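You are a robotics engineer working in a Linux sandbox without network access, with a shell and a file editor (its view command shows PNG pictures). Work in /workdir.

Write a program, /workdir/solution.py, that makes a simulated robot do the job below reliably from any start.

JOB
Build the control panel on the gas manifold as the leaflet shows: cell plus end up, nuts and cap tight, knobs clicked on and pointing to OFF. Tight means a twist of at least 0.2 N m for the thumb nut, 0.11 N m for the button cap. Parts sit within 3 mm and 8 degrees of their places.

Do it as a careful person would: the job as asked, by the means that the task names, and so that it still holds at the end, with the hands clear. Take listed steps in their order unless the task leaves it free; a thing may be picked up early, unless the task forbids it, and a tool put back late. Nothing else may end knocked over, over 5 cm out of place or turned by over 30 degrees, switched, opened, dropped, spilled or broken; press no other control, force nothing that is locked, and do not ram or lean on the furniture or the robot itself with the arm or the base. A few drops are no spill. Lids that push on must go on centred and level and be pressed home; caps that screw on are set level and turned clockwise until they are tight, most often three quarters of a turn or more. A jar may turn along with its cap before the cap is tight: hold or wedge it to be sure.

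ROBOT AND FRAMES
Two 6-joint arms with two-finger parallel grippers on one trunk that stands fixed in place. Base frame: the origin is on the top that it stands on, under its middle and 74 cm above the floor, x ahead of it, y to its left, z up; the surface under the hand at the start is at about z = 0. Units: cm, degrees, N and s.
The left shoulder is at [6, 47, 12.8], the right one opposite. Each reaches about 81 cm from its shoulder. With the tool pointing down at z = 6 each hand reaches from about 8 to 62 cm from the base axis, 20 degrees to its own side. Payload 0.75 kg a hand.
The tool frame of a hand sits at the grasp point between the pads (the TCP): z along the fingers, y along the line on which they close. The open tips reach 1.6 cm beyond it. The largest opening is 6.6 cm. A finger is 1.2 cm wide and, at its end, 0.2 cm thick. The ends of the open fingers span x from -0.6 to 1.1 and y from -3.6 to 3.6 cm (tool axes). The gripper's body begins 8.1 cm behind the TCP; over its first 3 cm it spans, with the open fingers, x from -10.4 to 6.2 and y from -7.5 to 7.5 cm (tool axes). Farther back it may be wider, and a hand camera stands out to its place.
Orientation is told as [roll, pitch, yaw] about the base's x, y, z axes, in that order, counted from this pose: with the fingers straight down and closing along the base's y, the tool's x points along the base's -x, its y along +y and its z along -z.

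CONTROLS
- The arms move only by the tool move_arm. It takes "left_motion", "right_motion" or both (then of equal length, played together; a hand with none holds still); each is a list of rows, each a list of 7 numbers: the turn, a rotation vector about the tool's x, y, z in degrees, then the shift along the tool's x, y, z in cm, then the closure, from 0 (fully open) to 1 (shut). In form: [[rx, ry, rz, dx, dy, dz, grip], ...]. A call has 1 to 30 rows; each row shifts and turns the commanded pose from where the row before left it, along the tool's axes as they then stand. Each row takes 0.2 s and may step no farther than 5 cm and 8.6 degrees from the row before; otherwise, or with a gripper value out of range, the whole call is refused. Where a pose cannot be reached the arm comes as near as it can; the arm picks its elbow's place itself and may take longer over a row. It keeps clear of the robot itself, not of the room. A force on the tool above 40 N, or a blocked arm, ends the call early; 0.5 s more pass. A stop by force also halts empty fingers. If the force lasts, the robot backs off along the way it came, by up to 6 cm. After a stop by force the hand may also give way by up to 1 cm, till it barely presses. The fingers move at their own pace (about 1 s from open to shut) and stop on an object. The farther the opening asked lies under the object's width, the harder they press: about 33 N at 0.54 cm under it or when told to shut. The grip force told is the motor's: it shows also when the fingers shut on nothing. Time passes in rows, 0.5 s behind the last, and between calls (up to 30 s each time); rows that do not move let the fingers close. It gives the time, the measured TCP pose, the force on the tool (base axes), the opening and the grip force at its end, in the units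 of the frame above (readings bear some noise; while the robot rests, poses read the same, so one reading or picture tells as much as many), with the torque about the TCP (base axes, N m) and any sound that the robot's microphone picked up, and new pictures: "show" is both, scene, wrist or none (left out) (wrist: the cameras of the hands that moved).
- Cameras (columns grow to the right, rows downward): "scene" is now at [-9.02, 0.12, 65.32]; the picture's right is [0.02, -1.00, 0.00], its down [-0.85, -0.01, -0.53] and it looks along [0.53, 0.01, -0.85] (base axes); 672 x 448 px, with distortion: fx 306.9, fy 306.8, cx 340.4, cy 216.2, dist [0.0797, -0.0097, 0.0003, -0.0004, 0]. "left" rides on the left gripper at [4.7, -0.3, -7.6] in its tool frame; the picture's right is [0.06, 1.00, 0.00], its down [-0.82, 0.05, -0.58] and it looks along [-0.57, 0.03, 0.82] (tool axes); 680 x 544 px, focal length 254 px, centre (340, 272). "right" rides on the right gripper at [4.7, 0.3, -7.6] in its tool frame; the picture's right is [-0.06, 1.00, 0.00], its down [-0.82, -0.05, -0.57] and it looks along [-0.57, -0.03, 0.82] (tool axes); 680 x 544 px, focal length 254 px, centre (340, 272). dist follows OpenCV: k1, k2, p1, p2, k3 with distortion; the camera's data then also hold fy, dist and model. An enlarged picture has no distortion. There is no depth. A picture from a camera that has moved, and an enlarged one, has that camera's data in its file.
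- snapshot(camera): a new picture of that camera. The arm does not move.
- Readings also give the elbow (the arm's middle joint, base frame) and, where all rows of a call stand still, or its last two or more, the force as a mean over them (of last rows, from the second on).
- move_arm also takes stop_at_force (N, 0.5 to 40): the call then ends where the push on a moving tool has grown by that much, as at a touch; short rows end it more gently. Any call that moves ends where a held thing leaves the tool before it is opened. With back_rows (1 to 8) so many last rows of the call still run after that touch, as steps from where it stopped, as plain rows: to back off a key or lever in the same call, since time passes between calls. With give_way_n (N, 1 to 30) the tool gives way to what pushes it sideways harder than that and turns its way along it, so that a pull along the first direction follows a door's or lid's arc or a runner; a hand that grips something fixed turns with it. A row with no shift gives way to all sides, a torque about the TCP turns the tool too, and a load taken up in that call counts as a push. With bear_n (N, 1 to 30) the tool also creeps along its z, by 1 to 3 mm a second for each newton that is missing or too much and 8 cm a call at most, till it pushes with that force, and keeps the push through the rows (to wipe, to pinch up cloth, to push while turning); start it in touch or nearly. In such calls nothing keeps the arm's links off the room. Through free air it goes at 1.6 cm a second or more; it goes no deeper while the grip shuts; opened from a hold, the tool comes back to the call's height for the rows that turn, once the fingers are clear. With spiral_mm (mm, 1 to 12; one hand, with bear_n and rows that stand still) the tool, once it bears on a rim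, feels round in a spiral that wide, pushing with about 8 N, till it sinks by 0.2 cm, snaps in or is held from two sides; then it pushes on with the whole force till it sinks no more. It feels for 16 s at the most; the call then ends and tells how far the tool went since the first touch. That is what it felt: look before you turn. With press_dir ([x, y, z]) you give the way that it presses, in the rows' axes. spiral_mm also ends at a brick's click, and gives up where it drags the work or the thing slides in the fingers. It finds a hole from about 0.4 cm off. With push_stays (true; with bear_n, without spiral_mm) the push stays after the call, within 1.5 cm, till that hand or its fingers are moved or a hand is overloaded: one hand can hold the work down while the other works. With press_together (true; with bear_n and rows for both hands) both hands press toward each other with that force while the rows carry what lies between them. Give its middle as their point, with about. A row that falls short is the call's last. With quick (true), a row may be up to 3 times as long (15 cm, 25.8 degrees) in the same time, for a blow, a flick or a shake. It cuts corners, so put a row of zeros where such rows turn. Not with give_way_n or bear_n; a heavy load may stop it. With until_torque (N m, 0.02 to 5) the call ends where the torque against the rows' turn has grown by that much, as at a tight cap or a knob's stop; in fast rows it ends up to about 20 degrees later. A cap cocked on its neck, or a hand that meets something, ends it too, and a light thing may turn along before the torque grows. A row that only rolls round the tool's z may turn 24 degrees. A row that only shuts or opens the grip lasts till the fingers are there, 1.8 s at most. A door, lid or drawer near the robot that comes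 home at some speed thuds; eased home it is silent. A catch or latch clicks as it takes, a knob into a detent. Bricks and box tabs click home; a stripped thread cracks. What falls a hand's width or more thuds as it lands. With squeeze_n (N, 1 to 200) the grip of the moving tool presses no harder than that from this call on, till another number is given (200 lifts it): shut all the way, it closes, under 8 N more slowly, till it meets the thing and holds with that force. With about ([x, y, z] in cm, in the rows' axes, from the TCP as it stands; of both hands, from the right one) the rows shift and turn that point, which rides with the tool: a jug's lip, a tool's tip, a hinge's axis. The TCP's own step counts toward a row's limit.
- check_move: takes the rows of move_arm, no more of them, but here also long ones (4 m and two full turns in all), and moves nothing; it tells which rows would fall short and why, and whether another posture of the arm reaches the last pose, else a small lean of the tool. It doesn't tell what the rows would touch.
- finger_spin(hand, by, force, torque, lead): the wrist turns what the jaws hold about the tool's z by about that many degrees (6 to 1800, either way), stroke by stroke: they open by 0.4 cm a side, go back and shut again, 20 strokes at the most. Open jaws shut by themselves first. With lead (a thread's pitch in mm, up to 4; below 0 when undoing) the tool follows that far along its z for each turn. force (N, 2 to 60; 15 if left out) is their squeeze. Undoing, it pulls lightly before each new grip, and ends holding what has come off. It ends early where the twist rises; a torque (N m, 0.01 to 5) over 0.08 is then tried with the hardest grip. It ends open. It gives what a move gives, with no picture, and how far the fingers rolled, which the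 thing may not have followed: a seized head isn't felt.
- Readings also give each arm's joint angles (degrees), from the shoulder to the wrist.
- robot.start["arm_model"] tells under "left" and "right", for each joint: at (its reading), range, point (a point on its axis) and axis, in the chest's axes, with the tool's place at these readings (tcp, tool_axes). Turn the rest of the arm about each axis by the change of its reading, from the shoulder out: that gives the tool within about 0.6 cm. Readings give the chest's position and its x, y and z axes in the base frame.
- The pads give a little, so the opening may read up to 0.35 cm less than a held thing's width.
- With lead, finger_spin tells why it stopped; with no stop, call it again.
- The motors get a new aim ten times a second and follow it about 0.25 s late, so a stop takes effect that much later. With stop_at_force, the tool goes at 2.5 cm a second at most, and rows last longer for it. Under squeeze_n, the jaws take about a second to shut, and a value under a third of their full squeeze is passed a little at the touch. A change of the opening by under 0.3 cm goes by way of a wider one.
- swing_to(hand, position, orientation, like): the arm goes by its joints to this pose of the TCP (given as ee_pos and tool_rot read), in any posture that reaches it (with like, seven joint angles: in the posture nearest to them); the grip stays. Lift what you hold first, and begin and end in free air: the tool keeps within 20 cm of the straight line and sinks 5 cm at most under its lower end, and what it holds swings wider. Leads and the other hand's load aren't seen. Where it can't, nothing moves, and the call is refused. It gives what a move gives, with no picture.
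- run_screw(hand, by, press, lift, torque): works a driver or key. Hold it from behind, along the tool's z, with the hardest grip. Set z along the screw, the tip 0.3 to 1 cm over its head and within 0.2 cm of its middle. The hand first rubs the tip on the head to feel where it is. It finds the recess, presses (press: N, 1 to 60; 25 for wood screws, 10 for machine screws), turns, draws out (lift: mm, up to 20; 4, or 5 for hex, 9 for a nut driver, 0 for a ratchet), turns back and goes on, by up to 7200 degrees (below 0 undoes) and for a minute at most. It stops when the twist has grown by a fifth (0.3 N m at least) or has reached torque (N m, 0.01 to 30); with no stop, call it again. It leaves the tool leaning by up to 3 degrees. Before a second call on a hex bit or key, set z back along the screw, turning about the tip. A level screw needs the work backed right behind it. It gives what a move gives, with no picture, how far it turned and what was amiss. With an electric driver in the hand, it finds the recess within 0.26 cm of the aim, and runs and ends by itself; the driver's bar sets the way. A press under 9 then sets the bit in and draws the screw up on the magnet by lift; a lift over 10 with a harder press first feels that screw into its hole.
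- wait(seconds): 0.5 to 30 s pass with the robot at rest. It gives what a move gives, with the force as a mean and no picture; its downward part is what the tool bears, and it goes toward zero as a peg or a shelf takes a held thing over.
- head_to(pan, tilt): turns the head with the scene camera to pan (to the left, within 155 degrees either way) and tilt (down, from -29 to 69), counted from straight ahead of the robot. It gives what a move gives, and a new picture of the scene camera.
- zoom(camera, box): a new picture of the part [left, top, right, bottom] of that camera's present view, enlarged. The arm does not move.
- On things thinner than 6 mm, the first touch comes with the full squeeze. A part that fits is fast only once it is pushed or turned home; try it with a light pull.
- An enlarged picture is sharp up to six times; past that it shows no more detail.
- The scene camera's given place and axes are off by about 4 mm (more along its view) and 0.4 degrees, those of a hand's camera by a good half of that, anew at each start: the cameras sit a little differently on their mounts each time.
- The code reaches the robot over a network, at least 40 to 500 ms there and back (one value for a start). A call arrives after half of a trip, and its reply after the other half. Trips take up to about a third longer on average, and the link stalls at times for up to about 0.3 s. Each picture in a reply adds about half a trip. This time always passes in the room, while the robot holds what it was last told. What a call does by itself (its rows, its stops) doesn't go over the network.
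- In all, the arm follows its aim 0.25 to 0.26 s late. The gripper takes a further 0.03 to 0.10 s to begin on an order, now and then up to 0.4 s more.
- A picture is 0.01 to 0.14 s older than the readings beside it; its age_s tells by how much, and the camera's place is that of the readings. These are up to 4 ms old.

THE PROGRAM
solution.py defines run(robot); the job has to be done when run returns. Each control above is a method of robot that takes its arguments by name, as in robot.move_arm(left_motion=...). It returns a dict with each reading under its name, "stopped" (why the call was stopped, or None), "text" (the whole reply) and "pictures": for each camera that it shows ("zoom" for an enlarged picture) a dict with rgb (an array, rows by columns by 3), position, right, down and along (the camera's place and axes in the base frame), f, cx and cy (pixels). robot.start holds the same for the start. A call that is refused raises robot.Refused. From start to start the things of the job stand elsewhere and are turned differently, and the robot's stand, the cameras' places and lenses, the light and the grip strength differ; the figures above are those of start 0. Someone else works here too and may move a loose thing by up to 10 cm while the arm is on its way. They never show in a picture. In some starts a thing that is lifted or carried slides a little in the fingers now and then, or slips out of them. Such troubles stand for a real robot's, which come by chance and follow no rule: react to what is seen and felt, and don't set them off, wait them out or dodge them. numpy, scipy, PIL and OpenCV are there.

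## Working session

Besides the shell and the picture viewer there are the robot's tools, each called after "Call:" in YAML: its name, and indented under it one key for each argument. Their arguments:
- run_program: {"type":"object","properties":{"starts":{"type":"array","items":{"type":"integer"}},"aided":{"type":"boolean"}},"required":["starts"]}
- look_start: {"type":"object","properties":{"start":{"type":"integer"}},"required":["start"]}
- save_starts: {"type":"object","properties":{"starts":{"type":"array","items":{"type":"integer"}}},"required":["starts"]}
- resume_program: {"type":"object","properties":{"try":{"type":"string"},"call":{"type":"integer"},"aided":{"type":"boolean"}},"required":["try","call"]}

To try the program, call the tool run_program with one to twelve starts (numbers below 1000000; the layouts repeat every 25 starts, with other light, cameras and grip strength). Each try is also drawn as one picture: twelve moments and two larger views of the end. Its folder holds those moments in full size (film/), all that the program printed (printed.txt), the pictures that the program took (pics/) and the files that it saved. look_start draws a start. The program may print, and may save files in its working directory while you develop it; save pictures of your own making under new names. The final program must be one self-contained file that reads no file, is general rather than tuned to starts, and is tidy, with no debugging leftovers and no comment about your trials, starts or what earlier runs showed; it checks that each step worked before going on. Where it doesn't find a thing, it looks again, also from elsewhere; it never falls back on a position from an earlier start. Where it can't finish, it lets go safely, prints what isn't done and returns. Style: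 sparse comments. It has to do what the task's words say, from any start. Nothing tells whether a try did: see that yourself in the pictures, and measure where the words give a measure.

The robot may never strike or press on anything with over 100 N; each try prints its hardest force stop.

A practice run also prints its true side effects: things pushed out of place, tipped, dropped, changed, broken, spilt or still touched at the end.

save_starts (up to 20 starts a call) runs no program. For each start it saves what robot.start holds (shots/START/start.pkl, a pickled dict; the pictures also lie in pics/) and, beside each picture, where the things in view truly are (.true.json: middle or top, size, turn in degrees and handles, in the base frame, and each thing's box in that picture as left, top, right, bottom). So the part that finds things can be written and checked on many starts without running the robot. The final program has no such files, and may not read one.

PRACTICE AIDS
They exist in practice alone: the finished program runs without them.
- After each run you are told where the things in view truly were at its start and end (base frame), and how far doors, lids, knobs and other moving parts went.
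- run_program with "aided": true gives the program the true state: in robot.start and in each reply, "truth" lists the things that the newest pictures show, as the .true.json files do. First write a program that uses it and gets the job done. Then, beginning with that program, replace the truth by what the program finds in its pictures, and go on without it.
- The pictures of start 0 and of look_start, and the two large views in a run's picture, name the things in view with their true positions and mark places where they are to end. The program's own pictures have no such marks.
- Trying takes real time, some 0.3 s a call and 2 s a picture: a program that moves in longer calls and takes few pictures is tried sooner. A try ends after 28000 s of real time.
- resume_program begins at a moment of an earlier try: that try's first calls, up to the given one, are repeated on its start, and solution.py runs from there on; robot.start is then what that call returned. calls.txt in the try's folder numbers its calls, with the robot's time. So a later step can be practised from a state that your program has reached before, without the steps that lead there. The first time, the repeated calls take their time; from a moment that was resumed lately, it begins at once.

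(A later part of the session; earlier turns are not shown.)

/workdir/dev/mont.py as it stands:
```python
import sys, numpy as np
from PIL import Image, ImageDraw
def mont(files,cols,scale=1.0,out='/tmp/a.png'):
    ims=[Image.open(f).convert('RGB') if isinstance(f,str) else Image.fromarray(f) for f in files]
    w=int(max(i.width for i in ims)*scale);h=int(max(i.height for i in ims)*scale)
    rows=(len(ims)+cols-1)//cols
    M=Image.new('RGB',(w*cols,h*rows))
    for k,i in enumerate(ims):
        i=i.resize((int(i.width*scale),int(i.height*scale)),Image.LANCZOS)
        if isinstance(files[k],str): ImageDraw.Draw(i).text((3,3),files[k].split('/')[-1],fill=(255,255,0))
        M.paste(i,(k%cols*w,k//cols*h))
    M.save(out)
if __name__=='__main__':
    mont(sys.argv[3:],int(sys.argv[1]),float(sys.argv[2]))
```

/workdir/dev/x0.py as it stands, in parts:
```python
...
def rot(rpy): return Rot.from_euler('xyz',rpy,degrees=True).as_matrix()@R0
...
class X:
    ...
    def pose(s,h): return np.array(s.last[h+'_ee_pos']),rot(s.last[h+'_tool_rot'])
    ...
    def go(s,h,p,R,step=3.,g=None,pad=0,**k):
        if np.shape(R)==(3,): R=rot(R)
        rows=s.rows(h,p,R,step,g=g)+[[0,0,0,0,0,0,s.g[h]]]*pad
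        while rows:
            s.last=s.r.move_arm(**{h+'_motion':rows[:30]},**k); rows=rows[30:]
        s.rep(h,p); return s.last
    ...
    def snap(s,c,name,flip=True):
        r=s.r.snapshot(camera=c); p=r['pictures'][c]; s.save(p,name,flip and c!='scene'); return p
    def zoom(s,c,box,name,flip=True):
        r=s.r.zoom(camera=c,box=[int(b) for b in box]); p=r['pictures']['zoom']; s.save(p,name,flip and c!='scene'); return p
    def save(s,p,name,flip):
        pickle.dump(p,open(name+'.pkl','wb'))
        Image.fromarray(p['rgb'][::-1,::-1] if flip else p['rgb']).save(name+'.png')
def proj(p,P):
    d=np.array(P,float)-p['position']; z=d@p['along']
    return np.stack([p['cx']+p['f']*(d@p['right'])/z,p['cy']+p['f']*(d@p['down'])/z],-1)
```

View /tmp/a.png

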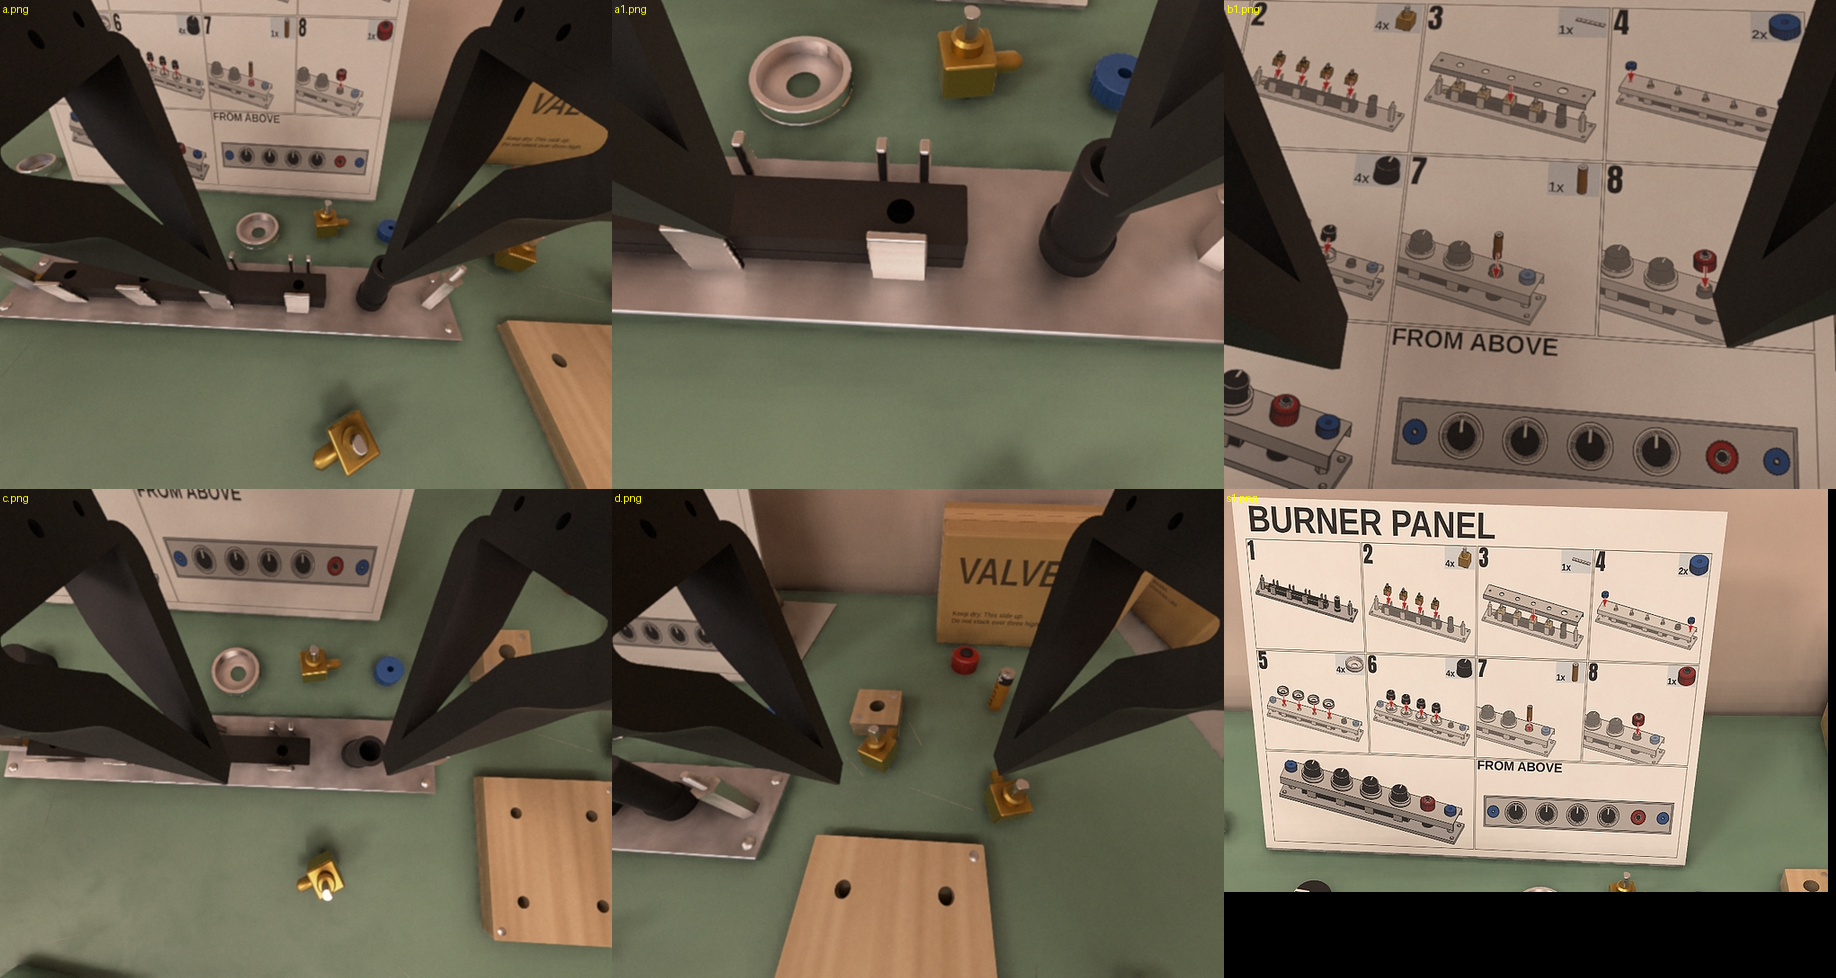

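```bash
cd /workdir/dev; cat > e1.py <<'EOF'
def run(robot):
    x=X(robot)
    def zat(h,P,half,name):
        p=x.r.snapshot(camera=h)['pictures'][h]; x.save(p,name+'_full',True)
        u=proj(p,P); u=np.clip(u,[half*1.25,half],[680-half*1.25,544-half])
        x.zoom(h,[u[0]-half*1.25,u[1]-half,u[0]+half*1.25,u[1]+half],name)
    x.go('left',[34,30,24],[0,0,0])
    x.go('right',[54,-3,16],[0,-35,0])
    x.snap('right','l0')
    x.zoom('right',[215,110,465,310],'l1')
    x.go('right',[46,-1.5,9],[0,0,0],pad=3)
    zat('right',[48.1,-1.5,0.6],70,'ring')
    x.go('right',[49,-1.5,7],[0,30,0],pad=3)
    zat('right',[48.1,-1.5,0.6],70,'ring2')
    x.go('right',[49,-1.5,14],[0,0,0])
    x.go('right',[27,-10,14],[0,0,0])
    x.go('right',[26,-10.2,8],[0,-35,0],pad=3)
    zat('right',[29.7,-10.2,2.6],70,'valve')
    x.go('right',[24,-10.2,4],[0,-52,0],pad=3)
    zat('right',[29.7,-10.2,2.6],70,'valve2')
    x.go('right',[24,-10.2,12],[0,-30,0],pad=3)
    x.go('right',[30,-10.2,9],[0,33,0],pad=3)
    zat('right',[29.7,-10.2,2.6],70,'valve3')
    x.go('right',[30,-10.2,14],[0,0,0],pad=3)
    x.go('right',[50,-39,10],[0,0,0],pad=3)
    zat('right',[54,-38,2.6],70,'cell')
    x.go('left',[33,26.2,7],[0,0,0],pad=3)
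    zat('left',[35,26.2,1.6],70,'knob')
    x.go('left',[33,26.2,14],[0,0,0],pad=3)
    x.go('left',[17,0,14],[0,20,0],pad=3)
    zat('left',[14.6,0,1.6],110,'fas')
EOF
cat x0.py e1.py > ../solution.py
```

```text
(no output)
```

Call:
run_program:
  starts: [0]

```text
start 0: the program ran to its end; ended at 50 s after 33 calls; force stops 3, the hardest at 46 N; side effects: none; picture: runs/004_start0/film.png
truly, at the start (base frame, cm): panel fascia middle [14.6, -3.3, 0.9], turned -97.0 degrees; gas valve middle [29.7, -10.2, 2.6], turned 29.0 degrees; dial ring middle [48.1, -1.5, 0.6], turned -49.0 degrees; gas valve middle [45.7, -28.6, 2.6], turned -113.0 degrees; dial ring middle [28.7, 38.8, 0.6], turned 140.0 degrees; gas valve middle [48.4, -10.0, 2.6], turned -171.0 degrees; dial ring middle [59.1, 33.2, 0.6], turned -121.0 degrees; gas valve middle [42.1, -38.2, 2.6], turned -78.0 degrees; dial ring middle [17.1, 22.0, 0.6], turned 159.0 degrees; igniter cell middle [52.5, -39.4, 2.5], turned 121.0 degrees; valve knob middle [48.1, 19.9, 1.3], turned -12.0 degrees; valve knob middle [45.3, 45.2, 1.3], turned -44.0 degrees; valve knob middle [46.7, 33.0, 1.3], turned 67.0 degrees; valve knob middle [35.0, 26.2, 1.3], turned -170.0 degrees; thumb nut middle [48.4, -16.6, 0.9], turned 50.0 degrees; thumb nut middle [30.5, -44.3, 0.9], turned -135.0 degrees
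truly, at the end (base frame, cm): panel fascia middle [14.6, -3.3, 0.9], turned -97.0 degrees; gas valve middle [29.9, -10.5, 1.9], turned 57.0 degrees; dial ring middle [48.1, -1.5, 0.6], turned -49.0 degrees; gas valve middle [45.7, -28.6, 2.6], turned -113.0 degrees; dial ring middle [28.7, 38.8, 0.6], turned 140.0 degrees; gas valve middle [48.4, -10.0, 2.6], turned -171.0 degrees; dial ring middle [59.1, 33.2, 0.6], turned -121.0 degrees; gas valve middle [42.1, -38.2, 2.6], turned -78.0 degrees; dial ring middle [17.1, 22.0, 0.6], turned 159.0 degrees; igniter cell middle [52.5, -39.4, 2.5], turned 121.0 degrees; valve knob middle [48.1, 19.9, 1.3], turned -12.0 degrees; valve knob middle [35.0, 26.2, 1.3], turned -170.0 degrees; thumb nut middle [48.4, -16.6, 0.9], turned 50.0 degrees; thumb nut middle [30.5, -44.3, 0.9], turned -135.0 degrees; button cap middle [59.2, -36.6, 1.2], turned 138.0 degrees; valves carton middle [70.2, -44.2, 6.0], turned -91.0 degrees
l t 2.1 cmd [34. 30. 24.] got [34.03, 29.85, 23.62] [0.0, 0.6, 0.2] F [3.0, -2.2, 1.7] T [0.02, 0.07, 0.01] w 6.6 None 
r t 5.4 cmd [54. -3. 16.] got [53.9, -2.81, 15.99] [0.3, -34.6, -0.2] F [-2.0, -2.5, -0.7] T [0.05, -0.04, 0.01] w 6.6 None 
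r t 8.0 cmd [46.  -1.5  9. ] got [53.15, -2.82, 14.24] [-0.9, -31.1, 0.7] F [0.0, 0.8, -0.5] T [-0.04, -0.02, -0.06] w 6.6 None 
r t 10.7 cmd [49.  -1.5  7. ] got [53.0, -2.87, 12.57] [-1.9, -29.5, 1.3] F [3.0, 4.1, -0.5] T [-0.08, 0.02, -0.04] w 6.6 None 
r t 14.2 cmd [49.  -1.5 14. ] got [47.0, -2.9, 16.45] [-2.8, -59.8, 2.2] F [2.1, 4.6, -1.2] T [0.0, 0.03, -0.04] w 6.6 None 
r t 17.0 cmd [ 27. -10.  14.] got [37.87, -10.05, 2.78] [11.7, -63.7, -11.2] F [-6.4, -2.9, -5.2] T [-0.16, 0.02, 0.18] w 6.58 stopped in row 8 (right hand): the force on the tool passed its limit at 40 N (the readings are from after the stop); the commanded pose is now the measured one 
r t 18.5 cmd [ 26.  -10.2   8. ] got [38.53, -8.97, 4.03] [20.5, -72.1, -18.7] F [0.4, 2.3, 5.2] T [-0.13, 0.51, -0.08] w 6.6 stopped in row 3 (right hand): the force on the tool passed its limit at 40 N (the readings are from after the stop); the commanded pose is now the measured one 
r t 21.7 cmd [ 24.  -10.2   4. ] got [38.8, -7.8, 5.87] [58.7, -81.3, -56.6] F [0.9, -0.5, 6.2] T [-0.17, 0.47, 0.04] w 6.6 stopped in row 4 (right hand): the force on the tool passed its limit at 46 N (the readings are from after the stop); the commanded pose is now the measured one 
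r t 25.5 cmd [ 24.  -10.2  12. ] got [34.47, -9.03, 11.67] [15.1, -62.4, -11.8] F [0.0, 2.4, -1.9] T [-0.04, -0.08, -0.05] w 6.6 None 
r t 28.6 cmd [ 30.  -10.2   9. ] got [40.74, -8.76, 13.69] [8.4, -0.2, 1.5] F [-3.1, -3.9, -1.0] T [0.02, -0.06, 0.0] w 6.6 None 
r t 32.7 cmd [ 30.  -10.2  14. ] got [38.34, -9.35, 16.23] [8.4, -31.8, -2.7] F [2.9, 2.9, -0.1] T [-0.05, 0.06, -0.04] w 6.6 None 
r t 36.6 cmd [ 50. -39.  10.] got [57.72, -38.51, 20.96] [10.6, -32.4, -3.7] F [-2.5, 0.3, -1.0] T [0.01, -0.07, -0.04] w 6.6 None 
l t 40.9 cmd [33.  26.2  7. ] got [33.02, 25.99, 7.3] [-0.5, -0.1, 0.1] F [0.4, -0.5, 2.2] T [0.03, 0.02, 0.01] w 6.6 None 
l t 44.7 cmd [33.  26.2 14. ] got [32.65, 26.29, 12.87] [0.8, 1.6, 0.1] F [-0.1, -0.5, -2.4] T [-0.06, -0.07, 0.02] w 6.6 None 
l t 48.3 cmd [17.  0. 14.] got [16.77, 0.27, 13.5] [0.5, 19.8, 0.4] F [-1.6, 4.1, -1.9] T [-0.09, -0.05, 0.03] w 6.6 None
```

```bash
cd /workdir/runs/004_start0; python3 ../../dev/mont.py 3 0.9 l1.png ring.png ring2.png valve.png valve2.png valve3.png cell.png knob.png fas.png
```

```text
(no output)
```

View /tmp/a.png

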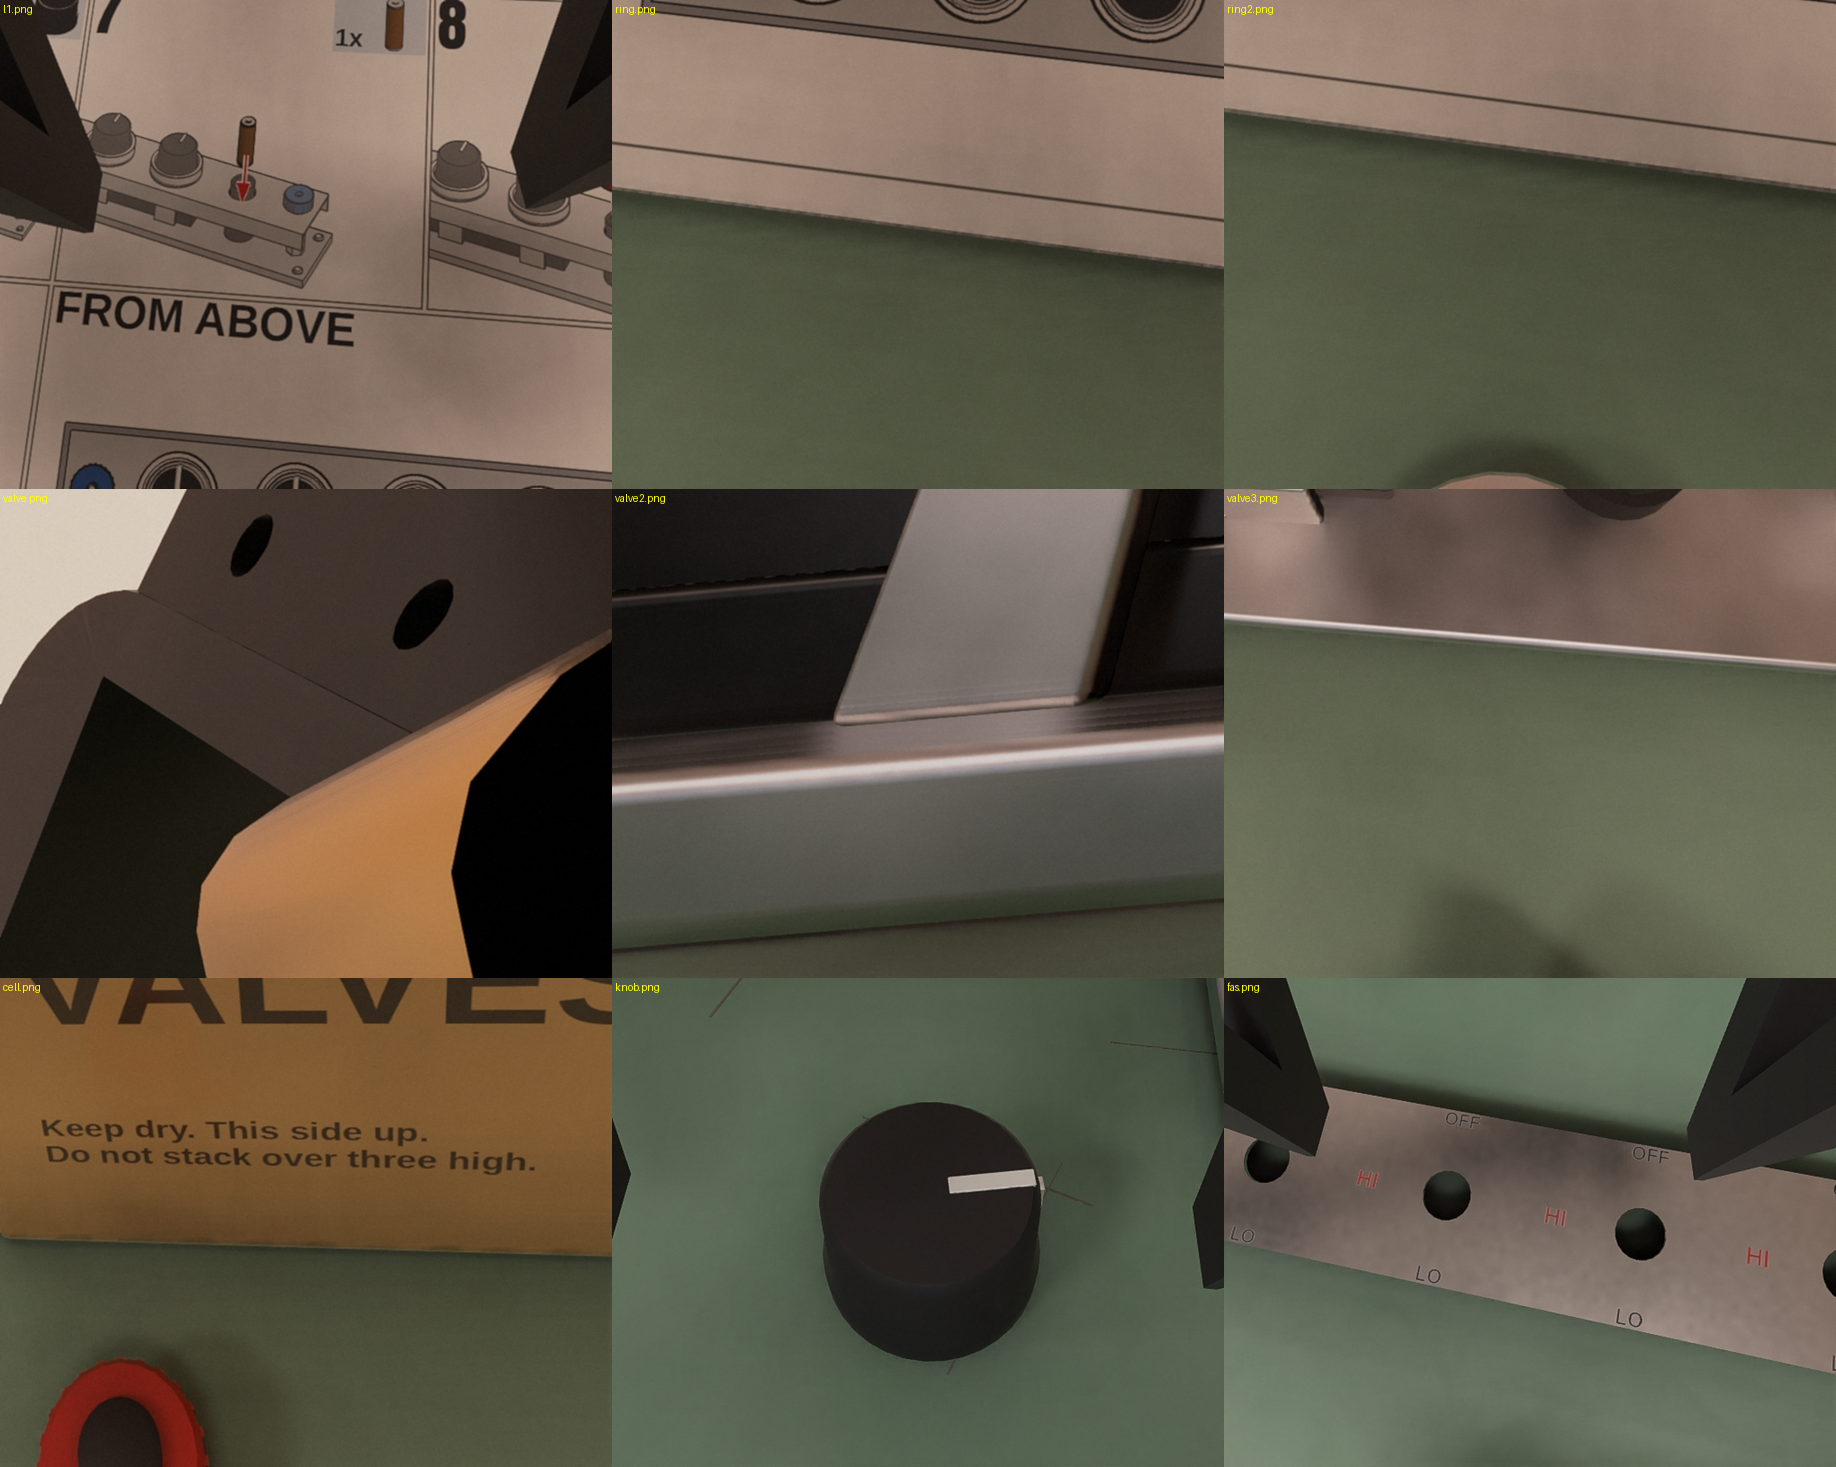

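```bash
cd /workdir/dev; head -8 ../runs/004_start0/calls.txt; cat > e1.py <<'EOF'
def extra(l):
    import re
    return [t for t in l['text'].split('\n') if not re.match(r'(t|left_|right_|chest|head)',t)]
def run(robot):
    x=X(robot)
    x.go('left',[34,30,24],[0,0,0])
    x.go('right',[54,-3,16],[0,-35,0]); print(extra(x.last), x.last['right_joint angles'])
    c=x.cmd['right']
    rows=x.rows('right',[46,-1.5,9],rot([0,0,0])); print(np.array(rows)); x.cmd['right']=c
    r=robot.check_move(right_motion=rows); print(r)
    x.go('right',[46,-1.5,9],[0,0,0],pad=3); print(extra(x.last), x.last['right_joint angles'],[k for k in x.last][-7:])
EOF
cat x0.py e1.py > ../solution.py
```

```text
1 2.1 s move_arm
2 5.4 s move_arm
3 5.7 s snapshot
4 6.5 s zoom
5 8.0 s move_arm
6 8.4 s snapshot
7 9.2 s zoom
8 10.7 s move_arm
```

Call:
run_program:
  starts: [0]

```text
start 0: the program ran to its end; ended at 7 s after 4 calls; force stops 0; side effects: none; picture: runs/005_start0/film.png
truly, at the start (base frame, cm): panel fascia middle [14.6, -3.3, 0.9], turned -97.0 degrees; gas valve middle [29.7, -10.2, 2.6], turned 29.0 degrees; dial ring middle [48.1, -1.5, 0.6], turned -49.0 degrees; gas valve middle [45.7, -28.6, 2.6], turned -113.0 degrees; dial ring middle [28.7, 38.8, 0.6], turned 140.0 degrees; gas valve middle [48.4, -10.0, 2.6], turned -171.0 degrees; dial ring middle [59.1, 33.2, 0.6], turned -121.0 degrees; gas valve middle [42.1, -38.2, 2.6], turned -78.0 degrees; dial ring middle [17.1, 22.0, 0.6], turned 159.0 degrees; igniter cell middle [52.5, -39.4, 2.5], turned 121.0 degrees; valve knob middle [48.1, 19.9, 1.3], turned -12.0 degrees; valve knob middle [45.3, 45.2, 1.3], turned -44.0 degrees; valve knob middle [46.7, 33.0, 1.3], turned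 67.0 degrees; valve knob middle [35.0, 26.2, 1.3], turned -170.0 degrees; thumb nut middle [48.4, -16.6, 0.9], turned 50.0 degrees; thumb nut middle [30.5, -44.3, 0.9], turned -135.0 degrees
truly, at the end (base frame, cm): panel fascia middle [14.6, -3.3, 0.9], turned -97.0 degrees; gas valve middle [29.7, -10.2, 2.6], turned 29.0 degrees; dial ring middle [48.1, -1.5, 0.6], turned -49.0 degrees; gas valve middle [45.7, -28.6, 2.6], turned -113.0 degrees; dial ring middle [28.7, 38.8, 0.6], turned 140.0 degrees; gas valve middle [48.4, -10.0, 2.6], turned -171.0 degrees; dial ring middle [59.1, 33.2, 0.6], turned -121.0 degrees; dial ring middle [17.1, 22.0, 0.6], turned 159.0 degrees; igniter cell middle [52.5, -39.4, 2.5], turned 121.0 degrees; valve knob middle [48.1, 19.9, 1.3], turned -12.0 degrees; valve knob middle [45.3, 45.2, 1.3], turned -44.0 degrees; valve knob middle [46.7, 33.0, 1.3], turned 67.0 degrees; valve knob middle [35.0, 26.2, 1.3], turned -170.0 degrees; thumb nut middle [48.4, -16.6, 0.9], turned 50.0 degrees; thumb nut middle [30.5, -44.3, 0.9], turned -135.0 degrees; button cap middle [59.2, -36.6, 1.2], turned 138.0 degrees
l t 2.1 cmd [34. 30. 24.] got [33.98, 29.88, 23.61] [-0.1, 0.6, 0.1] F [2.9, -2.2, 1.7] T [0.02, 0.07, 0.01] w 6.6 None 
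r t 5.3 cmd [54. -3. 16.] got [53.85, -2.77, 16.17] [0.4, -34.8, -0.3] F [-1.7, -1.8, -1.4] T [0.03, -0.04, 0.0] w 6.6 None 
["right joints allow a turn about the tool's z of: [130.0, -220.0]"] [50.4, 57.9, 0.0, 15.0, -26.0, 83.8, 47.9]
[[0.   7.   0.   2.11 0.3  0.23 0.  ]
 [0.   7.   0.   2.07 0.3  0.48 0.  ]
 [0.   7.   0.   2.   0.3  0.73 0.  ]
 [0.   7.   0.   1.89 0.3  0.97 0.  ]
 [0.   7.   0.   1.76 0.3  1.19 0.  ]]
{'stopped': None, 'text': 'right hand would fall short: row 1, 2, 3, 4, 5 (row 1: the arm is stretched; short by 1.6 cm and 6.0 degrees; no clear posture reaches the last pose from here; it does with the tool turned by [30.0, 0.0, 0.0] degrees about the base axes)', 'right hand would fall short': 'row 1, 2, 3, 4, 5 (row 1: the arm is stretched; short by 1.6 cm and 6.0 degrees; no clear posture reaches the last pose from here; it does with the tool turned by [30.0, 0.0, 0.0] degrees about the base axes)', 'pictures': {}}
r t 6.7 cmd [46.  -1.5  9. ] got [53.09, -2.82, 12.55] [-2.1, -30.3, 1.4] F [3.9, 5.0, 0.6] T [-0.07, 0.01, -0.03] w 6.6 None 
['right hand out of reach, approached as far as the arm can: row 1 (row 1: the arm is stretched; short by 1.0 cm and 4.0 degrees)', "right joints allow a turn about the tool's z of: [130.0, -220.0]"] [50.4, 58.6, 0.0, 18.9, -24.0, 83.7, 48.2] ['right_elbow', 'right hand out of reach, approached as far as the arm can', "right joints allow a turn about the tool's z of", 'chest position', 'chest axes', 'head pan, tilt', 'pictures']
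```

```bash
cd /workdir/dev; cat > /tmp/m.py <<'EOF'
import pickle, numpy as np
np.set_printoptions(precision=2, suppress=True, linewidth=200)
for i in range(20):
    s=pickle.load(open(f'../shots/{i}/start.pkl','rb'))
    p=s['pictures']['scene']; m=s['arm_model']['right']; P=np.array(m['point'])
    L=s['pictures']['left']
    print(i,s['chest position'],s['chest axes'][0],P[1],np.round([np.linalg.norm(P[3]-P[1]),np.linalg.norm(P[5]-P[3]),np.linalg.norm(np.array(m['tcp'])-P[5])],2),p['position'],p['f'],s['head pan, tilt'],L['f'],s['left_ee_pos'],s['right_ee_pos'],s['right_tool_rot'])
print({k:v for k,v in p.items() if k!='rgb'})
EOF
python3 /tmp/m.py
```

```text
0 [-0.0, -0.01, 12.81] [1.0, 0.0, 0.0] [  6. -47.   0.] [30.59 30.   19.97] [-9.02  0.12 65.32] 306.9 [1.0, 57.8] 253.8 [33.97, 10.06, 23.85] [29.25, -20.0, 28.5] [-0.3, 0.3, 0.1]
1 [-0.02, -0.0, 12.81] [1.0, 0.0, 0.0] [  6. -47.   0.] [30.59 30.   19.97] [-9.26  0.14 65.06] 271.0 [1.2, 59.9] 253.8 [28.41, 21.18, 28.8] [28.69, -4.33, 27.84] [-0.6, 0.4, 0.2]
2 [-0.0, -0.02, 12.8] [1.0, 0.0, 0.0] [  6. -47.   0.] [30.59 30.   19.97] [-9.93  0.48 64.45] 259.3 [4.5, 65.3] 253.8 [34.78, 7.07, 23.75] [29.97, -18.99, 30.66] [-0.3, 0.3, 0.1]
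3 [-0.01, 0.01, 12.82] [1.0, 0.0, 0.0] [  6. -47.   0.] [30.58 30.   19.98] [-9.74 -0.36 64.61] 259.8 [-3.2, 63.8] 253.8 [34.64, 7.46, 23.76] [31.38, -16.43, 23.98] [-0.4, 0.3, 0.0]
4 [0.01, -0.01, 12.81] [1.0, 0.0, 0.0] [  6. -47.   0.] [30.59 30.   19.97] [-8.69  0.45 65.71] 338.5 [3.5, 54.6] 253.8 [33.99, 10.13, 23.87] [30.92, -17.39, 23.98] [-0.5, 0.4, 0.0]
5 [0.01, -0.0, 12.8] [1.0, 0.0, 0.0] [  6. -47.   0.] [30.59 30.   19.97] [-9.32 -0.82 65.05] 339.3 [-6.9, 60.0] 253.8 [31.53, 16.18, 28.79] [34.1, -9.6, 23.85] [-0.6, 0.4, 0.0]
6 [0.01, -0.02, 12.81] [1.0, 0.0, 0.0] [  6. -47.   0.] [30.59 30.   19.98] [-8.91 -0.09 65.43] 337.7 [-0.7, 56.8] 253.8 [31.13, 16.91, 27.17] [27.53, -9.05, 27.36] [-0.6, 0.3, 0.1]
7 [0.01, 0.01, 12.79] [1.0, 0.0, 0.0] [  6. -47.   0.] [30.59 30.01 19.98] [-9.04 -0.59 65.32] 312.2 [-4.8, 57.7] 253.8 [35.46, 22.26, 23.99] [35.0, -5.5, 23.72] [-0.7, 0.5, 0.1]
8 [-0.0, 0.01, 12.78] [1.0, 0.0, 0.0] [  6. -47.   0.] [30.59 30.   19.97] [-8.42  0.14 66.04] 262.5 [1.1, 52.0] 253.8 [34.41, 8.46, 23.79] [34.51, -23.75, 23.96] [-0.4, 0.4, 0.0]
9 [-0.01, -0.01, 12.79] [1.0, 0.0, 0.0] [  6. -47.   0.] [30.59 30.   19.97] [-8.52 -0.42 65.92] 340.0 [-3.2, 53.0] 253.8 [34.03, 9.95, 23.83] [31.83, -15.42, 23.94] [-0.5, 0.6, 0.1]
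10 [-0.0, 0.0, 12.81] [1.0, 0.0, 0.0] [  6. -47.   0.] [30.59 29.99 19.97] [-8.27  0.27 66.25] 266.9 [2.0, 50.5] 253.8 [35.11, 5.04, 23.79] [28.32, -21.29, 28.91] [-0.4, 0.3, 0.1]
11 [0.01, -0.0, 12.81] [1.0, 0.0, 0.0] [  6. -47.   0.] [30.59 30.01 19.97] [-9.5   1.38 64.98] 262.4 [12.0, 60.6] 253.8 [32.35, 14.46, 23.92] [30.54, -17.97, 23.97] [-0.5, 0.5, 0.1]
12 [-0.01, 0.0, 12.8] [1.0, 0.0, 0.0] [  6. -47.   0.] [30.59 30.   19.97] [-9.53  1.16 64.9 ] 259.7 [10.1, 61.3] 253.8 [31.3, 16.54, 23.93] [33.61, -11.3, 23.85] [-0.5, 0.4, 0.2]
13 [-0.01, -0.01, 12.8] [1.0, 0.0, 0.0] [  6. -47.   0.] [30.59 30.   19.98] [-8.86 -0.51 65.51] 281.8 [-4.0, 56.2] 253.8 [34.18, 9.48, 26.24] [34.3, -23.94, 24.0] [-0.4, 0.4, 0.1]
14 [0.01, 0.02, 12.8] [1.0, 0.0, 0.0] [  6. -47.   0.] [30.59 29.99 19.97] [-8.8  -0.36 65.58] 260.9 [-2.8, 55.7] 253.8 [33.05, 12.85, 23.96] [31.77, -15.7, 26.77] [-0.6, 0.3, 0.0]
15 [-0.0, 0.01, 12.79] [1.0, 0.0, 0.0] [  6. -47.   0.] [30.59 30.   19.98] [-8.7   0.57 65.71] 294.7 [4.5, 54.6] 253.8 [34.67, 7.47, 23.8] [30.99, -17.23, 23.95] [-0.5, 0.4, 0.1]
16 [0.01, -0.01, 12.81] [1.0, 0.0, 0.0] [  6. -47.   0.] [30.59 30.   19.97] [-9.02 -0.41 65.32] 275.9 [-3.3, 57.7] 253.8 [33.81, 10.63, 26.79] [32.89, -13.17, 27.02] [-0.6, 0.3, 0.0]
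17 [-0.0, 0.0, 12.8] [1.0, 0.0, 0.0] [  6. -47.   0.] [30.59 30.   19.97] [-9.07  0.24 65.27] 270.6 [1.9, 58.1] 253.8 [34.28, 9.14, 23.79] [31.71, -15.82, 27.83] [-0.5, 0.2, 0.1]
18 [-0.0, 0.0, 12.79] [1.0, 0.0, 0.0] [  6. -47.   0.] [30.58 30.01 19.97] [-8.49 -0.02 65.95] 291.6 [-0.1, 52.7] 253.8 [37.33, 65.62, 22.25] [28.63, -20.81, 28.58] [-0.5, 0.4, 0.0]
19 [0.01, -0.0, 12.79] [1.0, 0.0, 0.0] [  6. -47.   0.] [30.59 30.   19.98] [-9.17 -0.18 65.15] 335.3 [-1.5, 59.1] 253.8 [34.17, 9.58, 23.78] [31.87, -15.33, 23.95] [-0.5, 0.4, 0.1]
{'position': array([-9.17, -0.18, 65.15]), 'right': array([-0.03, -1.  ,  0.  ]), 'down': array([-0.86,  0.02, -0.51]), 'along': array([ 0.51, -0.01, -0.86]), 'f': 335.3, 'cx': 340.4, 'cy': 216.2, 'fy': 335.2, 'dist': array([ 0.08, -0.01,  0.  , -0.  ,  0.  ]), 'model': 'radial', 'age_s': 0.029}
```

```bash
cd /workdir/dev; cat >> x0.py <<'EOF'
SH={'left':np.array([6,47,12.8]),'right':np.array([6,-47,12.8])}
def reach(h,p,R):
    return np.linalg.norm(np.array(p)-19.97*R[:,2]-SH[h])
LOG=open('log.txt','w')
_print=print
def print(*a): _print(*a,file=LOG,flush=True)
def extra(l):
    import re
    return [t for t in l['text'].split('\n') if not re.match(r'(t:|left_|right_|chest|head|\w+ joints allow)',t)]
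def lookpose(h,T,dist,az,el,rollz=0):
    """tool pose whose camera looks at T from dist, heading az, elevation el (90 = straight down)"""
    R=rot([0,el-55,az])
    al=R@np.array([-0.57,0,0.82]); al/=np.linalg.norm(al)
    c=np.array(T)-dist*al
    return c-R@np.array([4.7,0,-7.6]),R
_go=X.go
def go(s,h,p,R,**k):
    if np.shape(R)==(3,): R=rot(R)
    if reach(h,p,R)>60.3: print('UNREACH',h,p,reach(h,p,R)); return None
    l=_go(s,h,p,R,**k)
    if extra(l): print(extra(l))
    if l['stopped'] or 'out of reach' in l['text']: s.cmd[h]=s.pose(h)
    return l
X.go=go
def zat(x,h,P,half,name):
    p=x.r.snapshot(camera=h)['pictures'][h]; x.save(p,name+'_full',True)
    u=proj(p,P); u=np.clip(u,[half*1.25,half],[680-half*1.25,544-half])
    x.zoom(h,[u[0]-half*1.25,u[1]-half,u[0]+half*1.25,u[1]+half],name)
EOF
cat > e1.py <<'EOF'
def run(robot):
    x=X(robot)
    x.go('left',[30,30,24],[0,0,0])
    def view(h,T,d,az,el,half,name):
        p,R=lookpose(h,T,d,az,el)
        if reach(h,p,R)>60.3: print('skip',name,reach(h,p,R)); return
        q=x.cmd[h]; x.go(h,q[0]+[0,0,max(0,13-q[0][2])],q[1]) 
        x.go(h,p+[0,0,max(0,13-p[2])],R)
        x.go(h,p,R,pad=3); zat(x,h,T,half,name)
    view('right',[48.1,-1.5,.6],16,50,50,45,'ring')
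    view('right',[29.7,-10.2,2.6],13,0,20,60,'valve')
    view('right',[29.7,-10.2,2.6],14,30,4,60,'valve2')
    view('right',[29.7,-10.2,2.6],14,30,88,50,'valve3')
    view('right',[52.5,-39.4,2.5],14,20,45,60,'cell')
    view('right',[59.2,-36.6,1.2],16,0,35,45,'cap')
    view('right',[30.5,-44.3,1],12,0,50,45,'nut')
    view('left',[28.7,38.8,.6],12,0,85,60,'ring2')
    view('left',[28.7,38.8,.6],12,-50,25,60,'ring3')
    x.go('left',[30,30,24],[0,0,0])
    x.go('right',[30,-30,24],[0,0,0])
    x.go('left',[20,40,24],[0,0,-80])
    x.go('right',[25,-12,20],[0,0,90])
    x.snap('scene','s'); x.zoom('scene',[300,0,540,200],'s1')
EOF
cat x0.py e1.py > ../solution.py
```

```text
(no output)
```

Call:
run_program:
  starts: [0]

```text
start 0: the program ran to its end; ended at 86 s after 52 calls; force stops 0; side effects: none; picture: runs/006_start0/film.png
truly, at the start (base frame, cm): panel fascia middle [14.6, -3.3, 0.9], turned -97.0 degrees; gas valve middle [29.7, -10.2, 2.6], turned 29.0 degrees; dial ring middle [48.1, -1.5, 0.6], turned -49.0 degrees; gas valve middle [45.7, -28.6, 2.6], turned -113.0 degrees; dial ring middle [28.7, 38.8, 0.6], turned 140.0 degrees; gas valve middle [48.4, -10.0, 2.6], turned -171.0 degrees; dial ring middle [59.1, 33.2, 0.6], turned -121.0 degrees; gas valve middle [42.1, -38.2, 2.6], turned -78.0 degrees; dial ring middle [17.1, 22.0, 0.6], turned 159.0 degrees; igniter cell middle [52.5, -39.4, 2.5], turned 121.0 degrees; valve knob middle [48.1, 19.9, 1.3], turned -12.0 degrees; valve knob middle [45.3, 45.2, 1.3], turned -44.0 degrees; valve knob middle [46.7, 33.0, 1.3], turned 67.0 degrees; valve knob middle [35.0, 26.2, 1.3], turned -170.0 degrees; thumb nut middle [48.4, -16.6, 0.9], turned 50.0 degrees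; thumb nut middle [30.5, -44.3, 0.9], turned -135.0 degrees
truly, at the end (base frame, cm): panel fascia middle [14.6, -3.3, 0.9], turned -97.0 degrees; gas valve middle [29.7, -10.2, 2.6], turned 29.0 degrees; dial ring middle [48.1, -1.5, 0.6], turned -49.0 degrees; gas valve middle [45.7, -28.6, 2.6], turned -113.0 degrees; dial ring middle [28.7, 38.8, 0.6], turned 140.0 degrees; gas valve middle [48.4, -10.0, 2.6], turned -171.0 degrees; dial ring middle [59.1, 33.2, 0.6], turned -121.0 degrees; gas valve middle [42.1, -38.2, 2.6], turned -78.0 degrees; dial ring middle [17.1, 22.0, 0.6], turned 159.0 degrees; igniter cell middle [50.5, -39.0, 0.7], turned 76.0 degrees; valve knob middle [48.1, 19.9, 1.3], turned -12.0 degrees; valve knob middle [45.3, 45.2, 1.3], turned -44.0 degrees; valve knob middle [46.7, 33.0, 1.3], turned 67.0 degrees; valve knob middle [35.0, 26.2, 1.3], turned -170.0 degrees; thumb nut middle [48.4, -16.6, 0.9], turned 50.0 degrees; thumb nut middle [30.5, -44.3, 0.9], turned -135.0 degrees
```

```bash
cd /workdir/runs/006_start0; grep -v "^[lr] t" log.txt; python3 ../../dev/mont.py 4 0.7 $(ls ring.png ring2.png ring3.png valve.png valve2.png valve3.png cell.png cap.png nut.png s1.png)
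```

```text
(no output)
```

View /tmp/a.png

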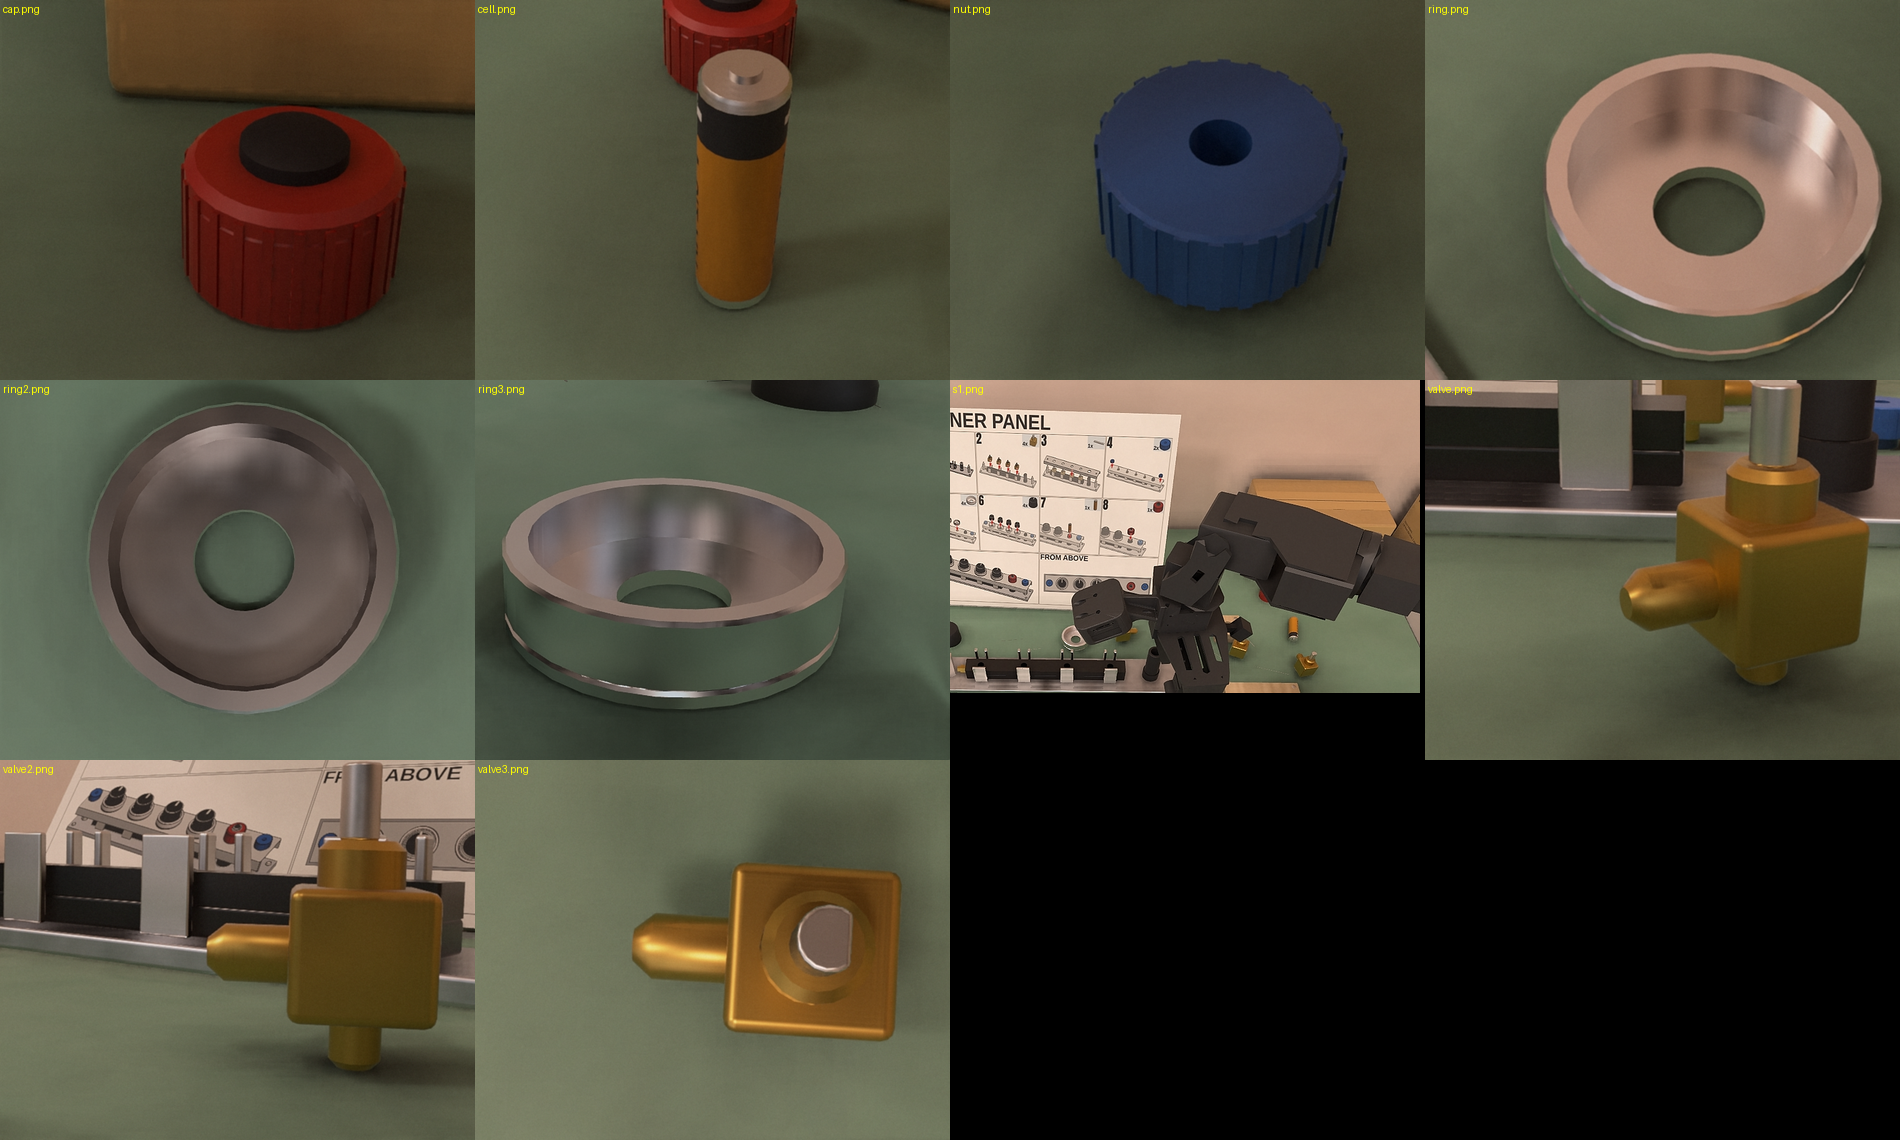

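```bash
cd /workdir/dev; cat > e1.py <<'EOF'
def run(robot):
    x=X(robot); D=[]
    x.go('left',[25,35,24],[0,0,0])
    def view(h,T,d,az,el,half,name):
        p,R=lookpose(h,T,d,az,el)
        if reach(h,p,R)>60.3 or p[2]<9: print('skip',name,reach(h,p,R),p); return
        x.go(h,p,R,pad=3)
        zat(x,h,T,half,name)
        D.append((name,h,{k:v for k,v in x.last.items() if k!='pictures'}))
    view('right',[38.5,-15,3],16,0,50,90,'m0')
    view('right',[38.5,-15,3],17,0,85,90,'m1')
    view('right',[38.5,-12,3],22,80,35,70,'m2')
    view('right',[38.5,-8,3],22,0,25,130,'m3')
    view('right',[38.5,-14,3],20,160,55,100,'m4')
    view('right',[38.5,0,3],34,60,55,130,'m5')
    x.go('right',[25,-35,24],[0,0,0])
    view('left',[38.5,15,3],16,0,50,90,'m6')
    view('left',[38.5,15,3],17,0,85,90,'m7')
    view('left',[38.5,12,3],22,-80,35,70,'m8')
    view('left',[38.5,8,3],22,0,25,130,'m9')
    view('left',[38.5,14,3],20,-160,55,100,'m10')
    view('left',[38.5,0,3],34,-60,55,130,'m11')
    x.go('left',[25,40,24],[0,0,0])
    x.zoom('scene',[250,140,440,230],'s1')
    x.zoom('scene',[250,240,470,330],'s2')
    pickle.dump(D,open('D.pkl','wb'))
EOF
cat x0.py e1.py > ../solution.py
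```

```text
(no output)
```

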